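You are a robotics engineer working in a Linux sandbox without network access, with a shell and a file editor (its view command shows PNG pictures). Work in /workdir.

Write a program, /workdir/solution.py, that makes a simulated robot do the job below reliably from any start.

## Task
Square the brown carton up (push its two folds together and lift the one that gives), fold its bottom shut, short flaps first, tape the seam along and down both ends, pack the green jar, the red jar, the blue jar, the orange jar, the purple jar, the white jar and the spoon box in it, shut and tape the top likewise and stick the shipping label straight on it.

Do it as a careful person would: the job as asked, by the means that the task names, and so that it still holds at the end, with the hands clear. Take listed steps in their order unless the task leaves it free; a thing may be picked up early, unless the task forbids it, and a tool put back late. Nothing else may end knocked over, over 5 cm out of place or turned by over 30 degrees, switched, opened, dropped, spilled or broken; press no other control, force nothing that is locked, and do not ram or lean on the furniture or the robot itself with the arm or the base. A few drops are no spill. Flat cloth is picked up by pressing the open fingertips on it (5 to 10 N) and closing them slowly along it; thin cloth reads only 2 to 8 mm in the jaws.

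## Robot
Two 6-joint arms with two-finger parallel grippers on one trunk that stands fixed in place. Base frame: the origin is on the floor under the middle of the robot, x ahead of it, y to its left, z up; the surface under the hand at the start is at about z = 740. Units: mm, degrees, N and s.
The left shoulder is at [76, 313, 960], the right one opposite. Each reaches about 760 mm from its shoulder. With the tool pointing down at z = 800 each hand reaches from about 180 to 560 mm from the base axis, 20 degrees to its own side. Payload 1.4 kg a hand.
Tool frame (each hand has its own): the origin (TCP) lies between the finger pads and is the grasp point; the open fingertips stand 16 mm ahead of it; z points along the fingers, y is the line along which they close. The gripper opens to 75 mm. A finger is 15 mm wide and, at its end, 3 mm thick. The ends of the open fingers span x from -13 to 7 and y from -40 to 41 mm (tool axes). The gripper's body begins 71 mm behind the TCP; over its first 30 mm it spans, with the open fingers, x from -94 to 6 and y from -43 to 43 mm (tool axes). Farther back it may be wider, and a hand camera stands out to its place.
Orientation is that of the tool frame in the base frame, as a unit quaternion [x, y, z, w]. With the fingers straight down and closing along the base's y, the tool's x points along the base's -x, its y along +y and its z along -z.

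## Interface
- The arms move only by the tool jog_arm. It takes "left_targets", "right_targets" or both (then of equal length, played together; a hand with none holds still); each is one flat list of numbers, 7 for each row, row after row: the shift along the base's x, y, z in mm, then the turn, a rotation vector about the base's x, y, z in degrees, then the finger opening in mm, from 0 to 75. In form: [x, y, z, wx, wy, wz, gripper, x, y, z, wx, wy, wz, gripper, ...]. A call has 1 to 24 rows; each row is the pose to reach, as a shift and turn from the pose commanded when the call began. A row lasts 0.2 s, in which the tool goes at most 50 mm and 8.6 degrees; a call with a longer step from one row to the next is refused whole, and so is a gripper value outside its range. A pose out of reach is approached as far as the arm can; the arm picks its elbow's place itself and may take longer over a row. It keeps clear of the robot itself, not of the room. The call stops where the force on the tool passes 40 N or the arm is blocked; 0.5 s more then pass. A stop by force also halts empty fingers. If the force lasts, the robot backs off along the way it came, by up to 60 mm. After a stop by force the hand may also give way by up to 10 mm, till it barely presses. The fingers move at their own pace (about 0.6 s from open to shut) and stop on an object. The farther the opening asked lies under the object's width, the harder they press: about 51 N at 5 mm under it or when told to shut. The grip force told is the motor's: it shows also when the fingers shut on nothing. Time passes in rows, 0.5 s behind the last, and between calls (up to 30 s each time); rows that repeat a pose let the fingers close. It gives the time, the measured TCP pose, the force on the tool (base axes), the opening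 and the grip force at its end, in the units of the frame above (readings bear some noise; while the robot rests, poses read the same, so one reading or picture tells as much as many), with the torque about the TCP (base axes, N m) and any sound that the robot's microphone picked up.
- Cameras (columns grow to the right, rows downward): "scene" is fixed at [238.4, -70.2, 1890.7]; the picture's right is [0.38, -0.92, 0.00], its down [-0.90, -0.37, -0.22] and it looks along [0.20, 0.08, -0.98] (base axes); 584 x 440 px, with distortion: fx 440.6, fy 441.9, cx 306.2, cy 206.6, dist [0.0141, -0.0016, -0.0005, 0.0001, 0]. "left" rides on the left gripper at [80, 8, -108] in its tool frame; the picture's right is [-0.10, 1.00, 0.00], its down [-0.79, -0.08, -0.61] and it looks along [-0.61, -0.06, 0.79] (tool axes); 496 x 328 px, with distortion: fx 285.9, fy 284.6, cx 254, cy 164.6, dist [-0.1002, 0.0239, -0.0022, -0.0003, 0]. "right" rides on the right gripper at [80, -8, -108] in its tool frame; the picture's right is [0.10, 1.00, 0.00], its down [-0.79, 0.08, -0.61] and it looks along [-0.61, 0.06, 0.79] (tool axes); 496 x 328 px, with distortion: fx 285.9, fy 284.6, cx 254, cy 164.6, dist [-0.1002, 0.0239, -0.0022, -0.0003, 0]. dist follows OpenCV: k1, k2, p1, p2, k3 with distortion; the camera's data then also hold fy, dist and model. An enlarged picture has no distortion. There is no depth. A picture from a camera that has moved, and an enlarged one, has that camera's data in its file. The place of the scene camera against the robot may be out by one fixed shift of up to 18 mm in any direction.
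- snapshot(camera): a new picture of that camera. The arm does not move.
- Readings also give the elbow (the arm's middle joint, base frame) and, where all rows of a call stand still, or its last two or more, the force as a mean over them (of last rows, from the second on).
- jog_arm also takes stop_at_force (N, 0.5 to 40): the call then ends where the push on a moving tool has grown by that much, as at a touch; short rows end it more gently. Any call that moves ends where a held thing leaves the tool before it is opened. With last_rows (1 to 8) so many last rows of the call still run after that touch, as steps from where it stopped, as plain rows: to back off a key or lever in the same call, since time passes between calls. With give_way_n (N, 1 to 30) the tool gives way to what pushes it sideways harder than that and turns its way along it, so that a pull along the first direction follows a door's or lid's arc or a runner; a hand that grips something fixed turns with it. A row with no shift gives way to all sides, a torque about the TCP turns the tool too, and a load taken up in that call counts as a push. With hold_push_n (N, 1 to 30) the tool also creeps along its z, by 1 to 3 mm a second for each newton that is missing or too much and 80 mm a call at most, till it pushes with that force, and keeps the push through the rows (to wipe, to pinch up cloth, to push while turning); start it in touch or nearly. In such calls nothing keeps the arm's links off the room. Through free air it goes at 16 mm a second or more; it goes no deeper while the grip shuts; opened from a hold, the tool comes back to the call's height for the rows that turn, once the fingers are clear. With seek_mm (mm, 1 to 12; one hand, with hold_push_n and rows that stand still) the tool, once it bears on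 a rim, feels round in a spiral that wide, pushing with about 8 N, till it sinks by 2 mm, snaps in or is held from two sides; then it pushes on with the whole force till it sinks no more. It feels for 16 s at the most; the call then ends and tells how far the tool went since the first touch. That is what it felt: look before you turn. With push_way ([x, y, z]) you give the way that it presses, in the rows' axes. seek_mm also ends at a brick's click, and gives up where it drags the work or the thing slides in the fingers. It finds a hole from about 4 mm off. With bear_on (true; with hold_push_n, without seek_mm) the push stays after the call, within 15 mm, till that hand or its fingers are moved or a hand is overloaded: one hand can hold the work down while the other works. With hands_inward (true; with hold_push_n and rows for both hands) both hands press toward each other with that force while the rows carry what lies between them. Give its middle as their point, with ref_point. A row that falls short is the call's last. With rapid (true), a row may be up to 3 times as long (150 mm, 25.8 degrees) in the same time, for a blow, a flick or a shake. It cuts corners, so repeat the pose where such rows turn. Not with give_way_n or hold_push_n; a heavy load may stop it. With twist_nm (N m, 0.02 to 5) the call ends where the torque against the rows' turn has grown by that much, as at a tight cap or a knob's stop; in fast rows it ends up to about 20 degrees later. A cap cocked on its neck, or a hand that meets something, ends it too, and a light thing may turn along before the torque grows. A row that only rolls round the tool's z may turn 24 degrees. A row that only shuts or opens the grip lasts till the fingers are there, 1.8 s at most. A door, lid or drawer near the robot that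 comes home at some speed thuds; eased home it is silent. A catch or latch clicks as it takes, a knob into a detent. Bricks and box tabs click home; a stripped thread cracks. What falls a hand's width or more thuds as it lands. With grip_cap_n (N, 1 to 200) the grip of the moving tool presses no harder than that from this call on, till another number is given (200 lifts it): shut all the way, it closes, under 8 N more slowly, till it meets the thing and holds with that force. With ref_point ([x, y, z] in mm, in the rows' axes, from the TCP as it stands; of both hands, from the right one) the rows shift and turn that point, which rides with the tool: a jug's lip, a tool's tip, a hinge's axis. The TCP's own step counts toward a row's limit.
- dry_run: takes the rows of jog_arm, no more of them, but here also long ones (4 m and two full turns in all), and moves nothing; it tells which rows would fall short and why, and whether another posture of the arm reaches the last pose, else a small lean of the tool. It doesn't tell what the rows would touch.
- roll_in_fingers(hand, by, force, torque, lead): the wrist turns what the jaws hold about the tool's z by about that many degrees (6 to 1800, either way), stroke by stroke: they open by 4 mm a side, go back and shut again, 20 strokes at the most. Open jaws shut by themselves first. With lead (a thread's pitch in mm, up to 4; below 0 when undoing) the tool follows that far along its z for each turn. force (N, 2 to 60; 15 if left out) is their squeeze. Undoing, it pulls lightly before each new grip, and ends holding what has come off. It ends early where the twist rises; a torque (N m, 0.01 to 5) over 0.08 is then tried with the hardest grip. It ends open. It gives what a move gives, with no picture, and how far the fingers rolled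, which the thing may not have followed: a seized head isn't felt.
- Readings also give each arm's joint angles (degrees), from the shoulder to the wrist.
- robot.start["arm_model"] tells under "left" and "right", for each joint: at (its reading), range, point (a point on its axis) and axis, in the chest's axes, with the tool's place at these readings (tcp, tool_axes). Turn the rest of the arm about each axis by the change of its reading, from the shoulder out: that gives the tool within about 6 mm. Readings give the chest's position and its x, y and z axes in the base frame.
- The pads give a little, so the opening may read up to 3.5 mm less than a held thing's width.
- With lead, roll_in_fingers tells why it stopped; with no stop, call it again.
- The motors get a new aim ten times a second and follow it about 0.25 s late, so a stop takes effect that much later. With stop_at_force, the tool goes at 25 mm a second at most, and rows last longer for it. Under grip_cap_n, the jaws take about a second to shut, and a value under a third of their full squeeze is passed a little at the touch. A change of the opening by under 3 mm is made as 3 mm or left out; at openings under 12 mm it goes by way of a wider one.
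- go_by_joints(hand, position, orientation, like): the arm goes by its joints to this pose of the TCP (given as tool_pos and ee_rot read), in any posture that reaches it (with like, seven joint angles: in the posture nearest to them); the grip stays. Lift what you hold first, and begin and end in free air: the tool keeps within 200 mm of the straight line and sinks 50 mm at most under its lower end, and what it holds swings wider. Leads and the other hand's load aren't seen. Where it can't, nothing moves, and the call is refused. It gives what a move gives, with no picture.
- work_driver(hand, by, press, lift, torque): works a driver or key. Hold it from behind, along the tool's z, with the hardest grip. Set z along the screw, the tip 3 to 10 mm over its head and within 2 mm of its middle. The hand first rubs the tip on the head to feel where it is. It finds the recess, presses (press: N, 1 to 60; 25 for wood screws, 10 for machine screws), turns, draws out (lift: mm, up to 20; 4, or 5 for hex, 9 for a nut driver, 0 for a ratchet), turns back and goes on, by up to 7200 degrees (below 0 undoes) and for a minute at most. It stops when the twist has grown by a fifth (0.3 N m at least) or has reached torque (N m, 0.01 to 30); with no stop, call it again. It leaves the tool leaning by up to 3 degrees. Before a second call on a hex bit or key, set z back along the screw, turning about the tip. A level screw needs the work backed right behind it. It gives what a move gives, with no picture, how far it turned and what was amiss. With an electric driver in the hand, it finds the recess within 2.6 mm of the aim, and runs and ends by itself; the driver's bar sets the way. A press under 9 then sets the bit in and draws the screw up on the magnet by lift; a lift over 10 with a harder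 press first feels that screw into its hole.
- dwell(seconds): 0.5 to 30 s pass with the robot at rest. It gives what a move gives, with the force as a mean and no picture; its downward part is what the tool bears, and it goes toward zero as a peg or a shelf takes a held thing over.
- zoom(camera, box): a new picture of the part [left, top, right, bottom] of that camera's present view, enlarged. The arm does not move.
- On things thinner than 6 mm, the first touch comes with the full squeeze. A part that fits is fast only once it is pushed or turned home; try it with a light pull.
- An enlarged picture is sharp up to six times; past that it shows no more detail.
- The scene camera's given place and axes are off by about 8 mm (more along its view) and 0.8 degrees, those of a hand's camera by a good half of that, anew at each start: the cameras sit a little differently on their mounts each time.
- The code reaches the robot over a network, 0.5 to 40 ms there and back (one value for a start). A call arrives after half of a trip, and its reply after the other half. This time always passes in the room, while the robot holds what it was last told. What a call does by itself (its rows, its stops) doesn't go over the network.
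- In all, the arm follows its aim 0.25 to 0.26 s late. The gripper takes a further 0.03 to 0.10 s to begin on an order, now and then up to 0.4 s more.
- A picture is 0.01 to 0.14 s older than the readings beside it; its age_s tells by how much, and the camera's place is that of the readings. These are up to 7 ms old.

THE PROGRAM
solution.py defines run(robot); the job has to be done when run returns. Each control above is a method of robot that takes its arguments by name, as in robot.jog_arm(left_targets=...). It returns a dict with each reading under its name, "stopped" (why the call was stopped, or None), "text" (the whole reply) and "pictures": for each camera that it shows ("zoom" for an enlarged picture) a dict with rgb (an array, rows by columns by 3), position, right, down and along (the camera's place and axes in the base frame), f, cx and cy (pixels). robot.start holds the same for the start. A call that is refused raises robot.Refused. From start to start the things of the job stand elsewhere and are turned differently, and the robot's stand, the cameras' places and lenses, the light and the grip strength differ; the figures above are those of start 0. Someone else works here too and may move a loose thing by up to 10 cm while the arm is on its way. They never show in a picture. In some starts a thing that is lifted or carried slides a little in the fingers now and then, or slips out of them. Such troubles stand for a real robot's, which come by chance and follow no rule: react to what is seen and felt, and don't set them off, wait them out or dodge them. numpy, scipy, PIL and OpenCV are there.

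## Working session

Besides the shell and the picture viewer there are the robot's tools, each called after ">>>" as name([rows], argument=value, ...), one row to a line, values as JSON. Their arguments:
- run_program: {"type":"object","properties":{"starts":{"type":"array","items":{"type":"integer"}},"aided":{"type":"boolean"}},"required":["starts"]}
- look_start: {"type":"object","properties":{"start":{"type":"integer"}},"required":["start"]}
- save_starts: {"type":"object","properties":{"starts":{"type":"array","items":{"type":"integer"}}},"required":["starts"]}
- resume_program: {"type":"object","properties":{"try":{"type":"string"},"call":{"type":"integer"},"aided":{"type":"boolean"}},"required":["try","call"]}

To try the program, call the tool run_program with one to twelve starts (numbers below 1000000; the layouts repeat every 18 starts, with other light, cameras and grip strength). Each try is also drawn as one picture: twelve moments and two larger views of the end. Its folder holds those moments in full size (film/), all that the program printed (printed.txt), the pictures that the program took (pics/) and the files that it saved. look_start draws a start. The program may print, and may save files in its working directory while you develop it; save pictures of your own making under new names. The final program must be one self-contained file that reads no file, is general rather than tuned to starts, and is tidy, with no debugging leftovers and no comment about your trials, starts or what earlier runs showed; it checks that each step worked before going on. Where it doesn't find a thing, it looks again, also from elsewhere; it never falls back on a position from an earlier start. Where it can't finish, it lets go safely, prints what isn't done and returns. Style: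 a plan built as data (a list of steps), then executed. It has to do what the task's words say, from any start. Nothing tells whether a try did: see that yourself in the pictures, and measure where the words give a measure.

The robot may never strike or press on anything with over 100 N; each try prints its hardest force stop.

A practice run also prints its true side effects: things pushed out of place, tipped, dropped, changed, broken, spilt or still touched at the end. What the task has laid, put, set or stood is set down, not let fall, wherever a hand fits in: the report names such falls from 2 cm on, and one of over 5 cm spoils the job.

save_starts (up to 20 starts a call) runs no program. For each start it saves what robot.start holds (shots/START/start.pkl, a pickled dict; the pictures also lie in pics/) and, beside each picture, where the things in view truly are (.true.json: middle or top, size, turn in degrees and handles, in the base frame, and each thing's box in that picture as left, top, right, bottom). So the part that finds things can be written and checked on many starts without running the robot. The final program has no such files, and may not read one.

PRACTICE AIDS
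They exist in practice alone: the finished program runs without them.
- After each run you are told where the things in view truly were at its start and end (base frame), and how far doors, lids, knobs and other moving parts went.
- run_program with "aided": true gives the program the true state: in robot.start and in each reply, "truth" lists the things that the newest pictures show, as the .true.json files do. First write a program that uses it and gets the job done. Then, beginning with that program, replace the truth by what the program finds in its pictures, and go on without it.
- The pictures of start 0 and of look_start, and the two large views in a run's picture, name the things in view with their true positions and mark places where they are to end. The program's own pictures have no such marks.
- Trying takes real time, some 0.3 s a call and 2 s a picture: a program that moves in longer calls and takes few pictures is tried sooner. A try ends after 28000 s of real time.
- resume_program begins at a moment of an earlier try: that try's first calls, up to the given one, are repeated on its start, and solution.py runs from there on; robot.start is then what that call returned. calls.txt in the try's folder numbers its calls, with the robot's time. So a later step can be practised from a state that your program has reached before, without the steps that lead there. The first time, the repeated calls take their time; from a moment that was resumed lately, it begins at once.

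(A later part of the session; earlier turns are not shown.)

```bash
cd /workdir; ls; ls src dev; wc -l src/*.py dev/aid.py; cat dev/b.sh
```

```text
__pycache__
dev
pics
runs
shots
solution.py
src
start0
dev:
aid.py
b.sh
ba.py
ba2.py
build.sh
cal.py
e1.py
e2.py
e3.py
e4.py
e5.py
e6.py
e7.py
f1.py
f2.py
f3.py
f4.py
f_draft.py
fake.py
fit1.py
fit2.py
last.sh
lay.py
lib.py
mont.py
old.py
pat.py
plot.py
replay.py
rl.py
t1.py
t10.py
t11.py
t12.py
t13.py
t14.py
t15.py
t2.py
t20.py
t21.py
t22.py
t23.py
t24.py
t25.py
t26.py
t27.py
t28.py
t3.py
t30.py
t31.py
t32.py
t33.py
t34.py
t35.py
t36.py
t37.py
t38.py
t39.py
t4.py
t40.py
t41.py
t42.py
t5.py
t6.py
t7.py
t8.py
t9.py
vis.py
x0.py
x1.py
x10.py
x11.py
x12.py
x13.py
x14.py
x15.py
x16.py
x2.py
x3.py
x4.py
x5.py
x6.py
x7.py
x8.py
x9.py

src:
a_geometry.py
b_arm.py
c_motion.py
d_carton.py
e_sight.py
f_calibrate.py
g_find.py
h_survey.py
m_fold.py
n_tape.py
o_pack.py
p_label.py
   178 src/a_geometry.py
   124 src/b_arm.py
   340 src/c_motion.py
    60 src/d_carton.py
   128 src/e_sight.py
   120 src/f_calibrate.py
   194 src/g_find.py
   147 src/h_survey.py
   305 src/m_fold.py
   175 src/n_tape.py
   158 src/o_pack.py
    87 src/p_label.py
   113 dev/aid.py
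  2129 total
#!/bin/bash
# b.sh experiment.py -> solution.py from src modules + aids + experiment
cd /workdir; cat src/[a-y]*.py dev/aid.py "$@" > solution.py; python3 -m py_compile solution.py
```

```bash
cd /workdir; cat src/a_geometry.py src/b_arm.py
```

```text
"""Square, fold, tape, pack and label a shipping carton with two soft-jointed arms.

Lengths are in mm, angles in degrees, forces in N. A pose is a 4 x 4 matrix in the base frame;
most functions also take whole arrays of poses, so that many ways of doing a step can be
compared at once.
"""
import itertools
import re
from collections import namedtuple

import cv2
import numpy as np
from scipy import ndimage, sparse, spatial
from scipy.optimize import least_squares
from scipy.spatial.transform import Rotation


class Trouble(Exception):
    """A step could not be done, or did not have its effect."""


def expect(holds, otherwise):
    if not holds:
        raise Trouble(otherwise)


# ---------------------------------------------------------------------------------------------
# Geometry
# ---------------------------------------------------------------------------------------------

X, Y, Z = np.eye(3)
DOWN = np.diag([-1.0, 1.0, -1.0, 1.0])
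TABLE = 740.0


def vec(*parts):
    return np.stack(np.broadcast_arrays(*parts), -1).astype(float)


def sin(angle):
    return np.sin(np.radians(angle))


def cos(angle):
    return np.cos(np.radians(angle))


def atan2(y, x):
    return np.degrees(np.arctan2(y, x))


def wrap(angle, period=360):
    return (angle + period / 2) % period - period / 2


def norm(v):
    return np.linalg.norm(v, axis=-1)


def unit(v):
    return np.asarray(v, float) / norm(v)[..., None]


def shift(*parts):
    """A pure shift, from a vector or from its three parts."""
    offset = vec(*parts) if len(parts) == 3 else np.asarray(parts[0], float)
    pose = np.broadcast_to(np.eye(4), offset.shape[:-1] + (4, 4)).copy()
    pose[..., :3, 3] = offset
    return pose


def rot(axis, angle):
    """A pure turn about a unit axis."""
    cross = np.zeros((4, 4))
    cross[:3, :3] = np.cross(np.eye(3), axis)
    angle = np.asarray(angle, float)[..., None, None]
    return np.eye(4) + sin(angle) * cross + (1 - cos(angle)) * (cross @ cross)


def twist(numbers):
    """The pose given by a shift and a rotation vector."""
    numbers = np.asarray(numbers, float)
    pose = shift(numbers[..., :3])
    pose[..., :3, :3] = Rotation.from_rotvec(numbers[..., 3:6], degrees=True).as_matrix()
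    return pose


def turn_between(a, b):
    """The rotation vector, in base axes, that takes pose a to pose b."""
    turn = b[..., :3, :3] @ np.swapaxes(a[..., :3, :3], -1, -2)
    return Rotation.from_matrix(turn).as_rotvec(degrees=True)


def blend(a, b, share):
    """The poses at these shares of the straight way from a to b."""
    share = np.asarray(share, float)[..., None]
    pose = twist(np.concatenate([share * np.zeros(3), share * turn_between(a, b)], -1)) @ a
    pose[..., :3, 3] = place(a) + share * (place(b) - place(a))
    return pose


def inv(pose):
    back = np.zeros_like(pose)
    back[..., :3, :3] = np.swapaxes(pose[..., :3, :3], -1, -2)
    back[..., :3, 3] = -np.einsum('...ij,...j->...i', back[..., :3, :3], place(pose))
    back[..., 3, 3] = 1
    return back


def place(pose):
    return pose[..., :3, 3]


def heading(pose):
    return atan2(pose[..., 1, 0], pose[..., 0, 0])


def along(pose, direction):
    return np.einsum('...ij,...j->...i', pose[..., :3, :3], np.asarray(direction, float))


def at(pose, point):
    return along(pose, point) + place(pose)


def on_table(x, y, yaw=0):
    return shift(x, y, TABLE) @ rot(Z, yaw)


def choices(**ranges):
    """All combinations of the named values, as one column of shape (n, 1) for each name."""
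    columns = np.array(list(itertools.product(*ranges.values())), float).T[..., None]
    return namedtuple('Choices', ranges)(*columns)


Solid = namedtuple('Solid', 'pose half rounding', defaults=(0,))


def block(pose, low, high):
    """The solid between two corners given in this frame."""
    low, high = np.asarray(low, float), np.asarray(high, float)
    return Solid(pose @ shift((low + high) / 2), np.abs(high - low) / 2)


def drum(pose, radius, height):
    """An upright cylinder standing on the origin of this frame."""
    return Solid(pose @ shift(0, 0, height / 2), vec(radius, radius, height / 2), radius)


def distance(solid, points):
    """Signed distances of points (..., n, 3) from a solid."""
    local = (points - place(solid.pose)[..., None, :]) @ solid.pose[..., :3, :3]
    x, y, z = np.moveaxis(np.abs(local) - solid.half + solid.rounding * (X + Y), -1, 0)
    side = np.hypot(np.maximum(x, 0), np.maximum(y, 0)) + np.minimum(np.maximum(x, y), 0)
    side -= solid.rounding
    return np.hypot(np.maximum(side, 0), np.maximum(z, 0)) + np.minimum(np.maximum(side, z), 0)


def gap(balls, solids):
    """The least room between balls (..., n, 4: centre and radius) and the solids."""
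    least = np.full(balls.shape[:-2], 999.0)
    for solid in solids:
        least = np.minimum(least, (distance(solid, balls[..., :3]) - balls[..., 3]).min(-1))
    return least


def gap_between(a, b):
    """The least room between two sets of balls."""
    apart = norm(a[..., :, None, :3] - b[..., None, :, :3])
    return (apart - a[..., :, None, 3] - b[..., None, :, 3]).min((-1, -2))


def carried(pose, balls):
    """Balls given in a frame, in the base frame."""
    centres = balls[..., :3] @ np.swapaxes(pose[..., :3, :3], -1, -2) + place(pose)[..., None, :]
    return np.concatenate([centres, np.broadcast_to(balls[..., 3:], centres.shape[:-1] + (1,))], -1)


# ---------------------------------------------------------------------------------------------
# The arms: kinematics and shape
# ---------------------------------------------------------------------------------------------

HANDS = ('left', 'right')
OTHER = {'left': 'right', 'right': 'left'}
SIDE = {'left': -1, 'right': 1}
BASE = {hand: vec(60, -300 * side, 960) for hand, side in SIDE.items()}
JOINT_LOW = vec(-148, -88, 2, -88, 2, -118)
JOINT_HIGH = vec(173, 118, 175, 88, 178, 118)
STIFFNESS = vec(300, 330, 250, 12, 12, 10) * 1000
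UPPER_ARM, FOREARM, WRIST, WRIST_TO_TCP = 264, vec(-60, 0, 245), 74, vec(44, 0, 166.3)
LINK_WEIGHTS = ((1, 14.4, (0, 0, 132)), (2, 9.6, (-30, 0, 122)), (3, 4.6, (0, 0, 37)),
                (4, 3.9, (0, 0, 20)), (5, 6.9, (5, 0, 80)))
FLEX_PER_NM = vec(0, 0.05, 0.02, 0.3, 0.3, 0)
PLAY = vec(0, 0.1, 0, 0.1, 0.1, 0.2)
TIP = 16
FINGER_PROFILE = ((1.5, 3, -6), (12, 5.6, -15), (23, 8, -25), (36, 12.5, -36), (48, 17, -47),
                  (60, 21, -66), (71, 24, -93))


def joint_axes(hand):
    side = SIDE[hand]
    return np.array([side * Z, Y, Y, Y, side * X, side * Z])


def link_frames(hand, joints):
    """The frames of the six links, each with its origin on its joint."""
    angles = np.moveaxis(joints - vec(0, 0, 0, 0, 90, 0), -1, 0)
    offsets = (BASE[hand], 20 * X, UPPER_ARM * Z, FOREARM, WRIST * Z, 0 * Z)
    frames, frame = [], np.eye(4)
    for offset, axis, angle in zip(offsets, joint_axes(hand), angles):
        frame = frame @ shift(offset) @ rot(axis, angle)
        frames.append(frame)
    return frames


def forward(hand, joints):
    return link_frames(hand, joints)[5] @ shift(WRIST_TO_TCP)


def inverse(hand, pose):
    """The joint angles for a pose; the elbow angle is negative where it is too far away."""
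    wrist = at(pose, -WRIST_TO_TCP) - BASE[hand]
    swing = atan2(wrist[..., 1], wrist[..., 0])
    local = rot(Z, -swing) @ pose
    lean = np.degrees(np.arcsin(np.clip(-local[..., 1, 2], -1, 1)))
    slope = wrap(atan2(local[..., 0, 2], local[..., 2, 2]) - 120) + 120
    roll = heading(rot(X, -lean) @ rot(Y, -slope) @ local)
    out = np.hypot(wrist[..., 0], wrist[..., 1]) - 20 - WRIST * sin(slope)
    up = wrist[..., 2] - WRIST * cos(slope)
    lower, crank = norm(FOREARM), atan2(-FOREARM[0], FOREARM[2])
    cosine = (out ** 2 + up ** 2 - UPPER_ARM ** 2 - lower ** 2) / (2 * UPPER_ARM * lower)
    bend = np.degrees(np.arccos(np.clip(cosine, -1, 1)))
    shoulder = atan2(out, up) - atan2(lower * sin(bend), UPPER_ARM + lower * cos(bend))
    elbow = np.where(cosine < 1, bend + crank, -100 * cosine)
    side = SIDE[hand]
    return vec(side * swing, shoulder, elbow, slope - shoulder - elbow, 90 + side * lean, side * roll)


def joint_room(joints):
    """Degrees left before the nearest joint limit; a nearly straight elbow counts as one."""
    room = np.minimum(joints - JOINT_LOW, JOINT_HIGH - joints)
    return np.minimum(room.min(-1), (joints[..., 2] - 22) / 2)


def joint_torques(hand, frames, point, force, link=5):
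    """What a force at a point of this link does to each joint, in N mm."""
    torques = [(along(frame, axis) * np.cross(point - place(frame), force)).sum(-1) * (n <= link)
               for n, (frame, axis) in enumerate(zip(frames, joint_axes(hand)))]
    return vec(*torques)


def flex(hand, joints):
    """How far the arm's own weight bends the joints beyond their readings."""
    frames = link_frames(hand, joints)
    torque = sum(joint_torques(hand, frames, at(frames[link], middle), -weight * Z, link)
                 for link, weight, middle in LINK_WEIGHTS) / 1000
    return FLEX_PER_NM * torque + PLAY * np.tanh(torque / 0.1)


def finger_shape():
    """Balls that fill one finger, its inner face at y = 0; the first two are its tip."""
    return np.array([(x, thick / 2, TIP - depth, thick / 2)
                     for depth, thick, back in FINGER_PROFILE
                     for x in np.linspace(7 - thick / 2, back + thick / 2, 2 + int(depth ** 0.5 / 2.4))])


def finger_edges():
    """Points along the four edges of one finger."""
    depths, thick, back = np.array(FINGER_PROFILE).T
    return np.array([(x, y, TIP - depth) for depth in range(0, 72, 4)
                     for x in (7, np.interp(depth, depths, back)) for y in (0, np.interp(depth, depths, thick))])


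FINGER, FINGER_EDGES = finger_shape(), finger_edges()
HAND_BODY = np.array(
    [(x, y, -80, 14) for x in (-81, -56, -31, -6) for y in (-29, 0, 29)]
    + [(x, y, z, 2) for x in (-93, 6) for y in (-41, 41) for z in (-72, -90)]
    + [(-44, 0, z, 29) for z in (-110, -145, -180)] + [(-85, 0, -104, 14)]
    + [(x, 0, -127, 8) for x in (0, 20, 40, 60)] + [(90, 0, -125, 24)], float)
LINK_SHAPES = {1: np.array([(0, 0, z, 42) for z in (90, 180, 264)], float),
               2: np.array([(-60, 0, z, 42) for z in (10, 70, 130, 190, 245)], float),
               3: np.array([(-40, 0, 30, 38), (-65, 0, 74, 40)], float)}


def finger_balls(opening, first=0):
    """Both fingers in the tool frame, from ball number `first` on."""
    one = FINGER[first:] + np.asarray(opening, float)[..., None, None] * vec(0, 0.5, 0, 0)
    return np.concatenate([one, one * vec(1, -1, 1, 1)], -2)


def body_balls(hand, joints):
    """The arm and the hand without its fingers."""
    frames = link_frames(hand, joints)
    parts = [carried(frames[link], shape) for link, shape in LINK_SHAPES.items()]
    return np.concatenate(parts + [carried(frames[5] @ shift(WRIST_TO_TCP), HAND_BODY)], -2)


def arm_balls(hand, pose, opening):
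    fingers = carried(pose, finger_balls(opening))
    return np.concatenate([body_balls(hand, inverse(hand, pose)), fingers], -2)
```

```bash
cd /workdir; cat src/c_motion.py
```

```text
# ---------------------------------------------------------------------------------------------
# Moving the arms. Aims are true poses; the errors of the readings and the give of the soft
# joints under a load or a wanted push are made up for in the commands.
# ---------------------------------------------------------------------------------------------

Aim = namedtuple('Aim', 'pose opening force', defaults=(None, (0, 0, 0)))
Option = namedtuple('Option', 'merit number way opening')
Load = namedtuple('Load', 'weight middle balls')
NO_LOAD = Load(0, 0 * Z, np.zeros((0, 4)))
ROWS_PER_CALL, ROW_SHIFT, ROW_TURN = 24, 48, 8.3
HOME = vec(-10, -5, 95, 70, 90, 0)
TRUNK = [block(np.eye(4), (-200, -490, 780), (156, 490, 856)), drum(shift(-80, 0, 850), 68, 1000)]
MOUNTS = [drum(shift(base - 110 * Z), 56, 162) for base in BASE.values()]


JOINTS, CAMERA, FOOT = slice(0, 6), slice(6, 12), slice(12, 18)
USUAL_ERRORS = np.r_[np.zeros(16), -0.7, 0]


def foot_error(hand, errors):
    return shift(BASE[hand]) @ twist(errors[..., FOOT]) @ shift(-BASE[hand])


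def true_pose(hand, joints, errors):
    """Where the tool is at these readings, given the errors of the joints, the camera and the arm's foot."""
    return foot_error(hand, errors) @ forward(hand, joints + errors[..., JOINTS] + flex(hand, joints))


class Arm:
    """One arm: what it reads, what it was told, and how its readings err."""

    def __init__(self, hand, reply):
        self.hand, self.errors, self.load, self.contact = hand, USUAL_ERRORS, NO_LOAD, TIP * Z
        self.read(reply)
        self.opening, self.mount = self.width, inv(self.reading) @ camera_pose(reply['pictures'][hand])
        self.accept()

    def read(self, reply):
        self.joints = np.delete(np.array(reply[self.hand + '_joint angles'], float), 2)
        self.reading = shift(reply[self.hand + '_tool_pos'])
        self.reading[:3, :3] = Rotation.from_quat(reply[self.hand + '_ee_rot']).as_matrix()
        self.width = reply[self.hand + '_width']

    def accept(self):
        """After a stop the robot takes the measured pose as the commanded one."""
        self.command, self.aim, self.force = self.reading, self.pose, np.zeros(3)

    @property
    def pose(self):
        rounding = place(self.reading) - place(forward(self.hand, self.joints))
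        return shift(rounding) @ true_pose(self.hand, self.joints, self.errors)

    def joints_for(self, pose):
        return inverse(self.hand, inv(foot_error(self.hand, self.errors)) @ pose) - self.errors[JOINTS]

    def pose_for(self, joints):
        return foot_error(self.hand, self.errors) @ forward(self.hand, joints + self.errors[JOINTS])

    def lead(self, joints, force):
        """How far the command must lead the joints to bear the load and push with this force."""
        frames = link_frames(self.hand, joints)
        tool = frames[5] @ shift(WRIST_TO_TCP)
        torque = (joint_torques(self.hand, frames, at(tool, self.contact), force)
                  + joint_torques(self.hand, frames, at(tool, self.load.middle), self.load.weight * Z))
        return np.degrees(torque / STIFFNESS)

    def command_for(self, pose, force):
        joints = self.joints_for(pose)
        joints = joints - flex(self.hand, joints)
        joints = joints + self.lead(joints, force)
        if (joints < JOINT_LOW).any() or (joints > JOINT_HIGH).any():
            raise Trouble(f'the {self.hand} arm cannot reach')
        return forward(self.hand, joints)

    def push(self):
        """The force that the contact point exerts, from how far the joints trail the command."""
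        idle = self.lead(self.joints, np.zeros(3))
        trail = inverse(self.hand, self.command) - self.joints - idle
        return np.linalg.lstsq((self.lead(self.joints, np.eye(3)) - idle).T, trail, rcond=None)[0]

    def trunk_room(self, joints):
        """The room from the trunk as the robot itself reckons it, by its readings."""
        return gap(arm_balls(self.hand, forward(self.hand, joints), 75)[..., 3:, :], TRUNK + MOUNTS) - 14

    def balls(self, pose=None, opening=None):
        pose = self.aim if pose is None else pose
        own = arm_balls(self.hand, pose, self.opening if opening is None else opening)
        return np.concatenate([own, carried(pose, self.load.balls)], -2)


class Cell:
    """The robot in its room."""

    def __init__(self, robot):
        self.robot = robot
        self.arms = {hand: Arm(hand, robot.start) for hand in HANDS}
        self.things = {'table': [block(np.eye(4), (-300, -1500, 600), (1500, 1500, TABLE))], 'robot': TRUNK}
        self.sleeve, self.opened = None, FLAT_ANGLE
        self.box, self.upper, self.lower = None, UPRIGHT, UPRIGHT
        self.gun = self.gun_home = self.label = self.board = self.table = None
        self.items, self.packed, self.views = {}, [], []

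    def call(self, control, **arguments):
        reply = getattr(self.robot, control)(**arguments)
        if 'left_joint angles' in reply:
            for arm in self.arms.values():
                arm.read(reply)
        return reply

    def set_box(self, pose=None, upper=None, lower=None):
        self.box = self.box if pose is None else pose
        self.upper, self.lower = upper or self.upper, lower or self.lower
        self.things['carton'] = box_solids(self.box, self.upper, self.lower)

    def set_item(self, name, pose):
        self.items[name], self.things[name] = pose, item_solids(name, pose)

    def set_sleeve(self, base, angle):
        self.sleeve, self.opened, self.things['carton'] = base, angle, sleeve_solids(base, angle)

    def set_gun(self, pose):
        self.gun, self.things['gun'] = pose, gun_solids(pose)

    def inside_table(self, points):
        """How far points lie inside the part of the table that is known because things stood on it."""
        return -(points[..., :2] @ self.table[:, :2].T + self.table[:, 2]).max(-1)

    def solids(self, *without):
        return [solid for name, parts in self.things.items() if name not in without for solid in parts]

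    def move(self, speed=30, hold=0, stop_at_force=None, **ways):
        """Takes each named hand through its aims, in step with the other, at `speed` mm a row.

        Tells whether a touch ended the move; any other stop is trouble.
        """
        ways = {hand: [way] if isinstance(way, Aim) else list(way) for hand, way in ways.items()}
        now = {hand: Aim(self.arms[hand].aim, self.arms[hand].opening, self.arms[hand].force)
               for hand in ways}
        rows = []
        for aims in zip(*ways.values()):
            goal = {hand: Aim(now[hand].pose if aim.pose is None else aim.pose,
                              now[hand].opening if aim.opening is None else aim.opening,
                              np.asarray(aim.force, float)) for hand, aim in zip(ways, aims)}
            count = max(max(norm(place(goal[hand].pose) - place(now[hand].pose)) / speed,
                            norm(turn_between(now[hand].pose, goal[hand].pose)) / min(7.5, speed / 3),
                            norm(goal[hand].force - now[hand].force) / 4, 1) for hand in ways)
            for share in np.linspace(0, 1, int(count + 0.99) + 1)[1:]:
                rows.append({hand: Aim(blend(now[hand].pose, goal[hand].pose, share), goal[hand].opening,
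                                       now[hand].force + share * (goal[hand].force - now[hand].force))
                             for hand in ways})
            now = goal
        return self.play(rows + rows[-1:] * hold, stop_at_force)

    def play(self, rows, stop_at_force=None):
        """Sends rows of aims to the robot, adding rows wherever a step would be too long."""
        hands = list(rows[0])
        commands, last = [], {hand: self.arms[hand].command for hand in hands}
        for row in rows:
            goal = {hand: self.arms[hand].command_for(aim.pose, aim.force) for hand, aim in row.items()}
            count = max(max(norm(place(goal[hand]) - place(last[hand])) / ROW_SHIFT,
                            norm(turn_between(last[hand], goal[hand])) / ROW_TURN) for hand in hands)
            commands += [(row, {hand: blend(last[hand], goal[hand], share) for hand in hands})
                         for share in np.linspace(0, 1, int(count) + 2)[1:]]
            last = goal
        options = {'stop_at_force': stop_at_force} if stop_at_force else {}
        for first in range(0, len(commands), ROWS_PER_CALL):
            part = commands[first:first + ROWS_PER_CALL]
            for hand in hands:
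                start = self.arms[hand].command
                options[hand + '_targets'] = [
                    float(number) for row, poses in part for number in
                    (*place(poses[hand] - start), *turn_between(start, poses[hand]), row[hand].opening)]
            reply = self.call('jog_arm', **options)
            row, poses = part[-1]
            for hand in hands:
                arm = self.arms[hand]
                (arm.aim, arm.opening, arm.force), arm.command = row[hand], poses[hand]
            if reply['stopped'] or re.search('commanded pose is now|out of reach', reply['text']):
                for hand in hands:
                    self.arms[hand].accept()
                if stop_at_force and 'limit' not in str(reply['stopped']):
                    return True
                raise Trouble(reply['stopped'] or 'an arm fell short of its aim')
        return False

    def felt(self, hand):
        """The mean force that a resting hand exerts on its surroundings, less what it carries."""
        reply = self.call('dwell', seconds=0.6)
        return -np.array(reply[hand + '_mean force']) - self.arms[hand].load.weight * Z

    def press(self, hand, direction, force, most=20):
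        """Creeps on in this direction until the hand presses with the force; tells how far it went."""
        arm, gone = self.arms[hand], 0
        while gone < most and (missing := force - self.felt(hand) @ direction) > 0:
            step = np.clip(missing / 3, 0.7, 2)
            gone += step
            self.move(**{hand: Aim(shift(step * direction) @ arm.aim, None, arm.force)})
        return gone

    def grip(self, hand, opening):
        arm = self.arms[hand]
        self.move(hold=3, **{hand: Aim(None, opening, arm.force)})
        return arm.width

    def room(self, hand, poses, opening, without=(), touched=(), pushed=()):
        """Joint room (degrees) and free room (mm) of ways (n, k, 4, 4) for one hand.

        Things named in `without` are left out. The fingertips may reach the solids in `touched`,
        the whole fingers those in `pushed`.
        """
        arm = self.arms[hand]
        joints = arm.joints_for(poses)
        joint = joint_room(joints).min(-1)
        free, good = np.full(len(poses), -99.0), joint > 0
        poses, opening = poses[good], np.broadcast_to(opening, poses.shape[:2])[good]
        body = np.concatenate([body_balls(hand, inverse(hand, poses)), carried(poses, arm.load.balls)], -2)
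        solids = self.solids('table', *without)
        near = list(touched) + self.things['table']
        free[good] = np.min([gap(body, [*solids, *near, *pushed]), gap(carried(poses, finger_balls(opening)), solids),
                             3 * gap(carried(poses, finger_balls(opening, 6)), near),
                             arm.trunk_room(joints[good])], 0).min(-1)
        return joint, free

    def options(self, hand, poses, opening, cost=0, **scene):
        """The feasible ones of several ways (n, k, 4, 4) for one hand, the best first."""
        merits = merit(*self.room(hand, poses, opening, **scene)) - np.ravel(cost)
        opening = np.broadcast_to(opening, poses.shape[:2])
        return [Option(merits[n], n, poses[n], opening[n])
                for n in np.argsort(-merits)[:40] if np.isfinite(merits[n])]

    def pair(self, left=None, right=None):
        """The best options for two hands that keep apart, and their merit; a hand with none stands still."""
        options = {hand: given if given is not None else
                   [Option(2.3, 0, self.arms[hand].aim[None], self.arms[hand].opening)]
                   for hand, given in zip(HANDS, (left, right))}
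        balls = {hand: [self.arms[hand].balls(option.way, option.opening) for option in options[hand]]
                 for hand in HANDS}
        sums = sorted(((weakest(a.merit, b.merit), i, j) for i, a in enumerate(options['left'])
                       for j, b in enumerate(options['right'])), reverse=True)
        record, picks = -np.inf, None
        for total, i, j in sums[:600]:
            if total <= record:
                break
            apart = gap_between(balls['left'][i], balls['right'][j]).min()
            if apart > 6 and (score := total - max(0, 0.7 - apart / 35)) > record:
                record, picks = score, {'left': options['left'][i], 'right': options['right'][j]}
        return record, picks

    def choose(self, hand, poses, opening, cost=0, **scene):
        """The best of several ways for one hand, with the other standing still."""
        return best(self.pair(**{hand: self.options(hand, poses, opening, cost, **scene)}))[hand]

    def travel(self, hand, pose, opening=None, without=()):
        """Takes a hand to a pose by a way that keeps clear of everything known."""
        arm = self.arms[hand]
        opening = arm.opening if opening is None else opening
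        solids, other = self.solids(*without), self.arms[OTHER[hand]].balls()

        def clearance(joints):
            balls = arm.balls(arm.pose_for(joints), max(opening, arm.opening))
            return np.min([gap(balls, solids), gap_between(balls, other) - 10, arm.trunk_room(joints)], 0)

        ends = np.array([arm.aim, pose])
        raised = shift(0, 0, vec(0, 50, 110, 190))[:, None] @ ends
        nodes = arm.joints_for(raised.reshape(-1, 4, 4))
        spread = np.random.default_rng(0).normal(0, 25, (90, 6))
        nodes = np.vstack([nodes, HOME, (nodes[0] + nodes[1] + HOME) / 3 + spread,
                           nodes[:2].repeat(15, 0) + spread[:30] / 2])
        nodes = nodes[(joint_room(nodes) > 4) | (np.arange(len(nodes)) < 2)]
        for wanted in (30, 15, 5):
            corners = find_way(nodes, clearance, wanted)
            if corners is not None:
                break
        else:
            raise Trouble(f'no free way for the {hand} arm')
        rows = []
        for a, b in zip(corners, corners[1:]):
            poses = arm.pose_for(np.linspace(a, b, 20))
            count = max(norm(np.diff(place(poses), axis=0)).max() / (25 if arm.load.weight else 40),
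                        norm(turn_between(poses[:-1], poses[1:])).max() / 7.5) * 19
            poses = arm.pose_for(np.linspace(a, b, int(count) + 2)[1:])
            rows += [{hand: Aim(step, opening, np.zeros(3))} for step in (*poses, poses[-1])]
        self.play(rows)

    def go_home(self, *hands):
        for hand in hands:
            self.travel(hand, self.arms[hand].pose_for(HOME))


def find_way(nodes, clearance, wanted):
    """The shortest chain of joint-space nodes from node 0 to node 1 that has enough room.

    Near the two ends, which may lie close to things, the room only has to grow steadily.
    """
    weights = vec(1, 1, 1, 0.5, 0.5, 0.3)
    lengths = norm((nodes[:, None] - nodes) * weights) + 10
    at_ends, checked = clearance(nodes[:2]) - 3, set()
    for _ in range(150):
        total, before = sparse.csgraph.dijkstra(lengths, indices=1, return_predecessors=True)
        if not np.isfinite(total[0]):
            return None
        chain = [0]
        while chain[-1] != 1:
            chain.append(before[chain[-1]])
        for a, b in zip(chain, chain[1:]):
            if (a, b) in checked:
                continue
            steps = np.linspace(nodes[a], nodes[b], int(lengths[a, b] / 1.5))
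            from_ends = norm((steps[:, None] - nodes[:2]) * weights)
            if (clearance(steps) < np.minimum(wanted, (at_ends + from_ends).min(-1))).any():
                lengths[a, b] = lengths[b, a] = np.inf
                break
            checked.add((a, b))
        else:
            return nodes[chain]
    return None


def merit(joint, free):
    """How good a way with this joint room and free room is; about 2 where both are ample."""
    score = np.minimum(joint / 12, 1) + np.minimum(free / 15, 1)
    score = score + (np.minimum(joint, 30) + np.minimum(free, 40)) / 300
    return np.where((joint > 3) & (free > 0), score, -np.inf)


def weakest(*merits):
    """The merit of several ways that are all needed."""
    return (min(merits) + sum(merits) / len(merits)) / 2


def top(scored):
    """The (merit, plan) pair with the highest merit."""
    return max(scored, key=lambda entry: entry[0], default=(-np.inf, None))


def best(*scored):
    score, plan = top(scored)
    expect(np.isfinite(score), 'there is no room for the hands')
    return plan
```

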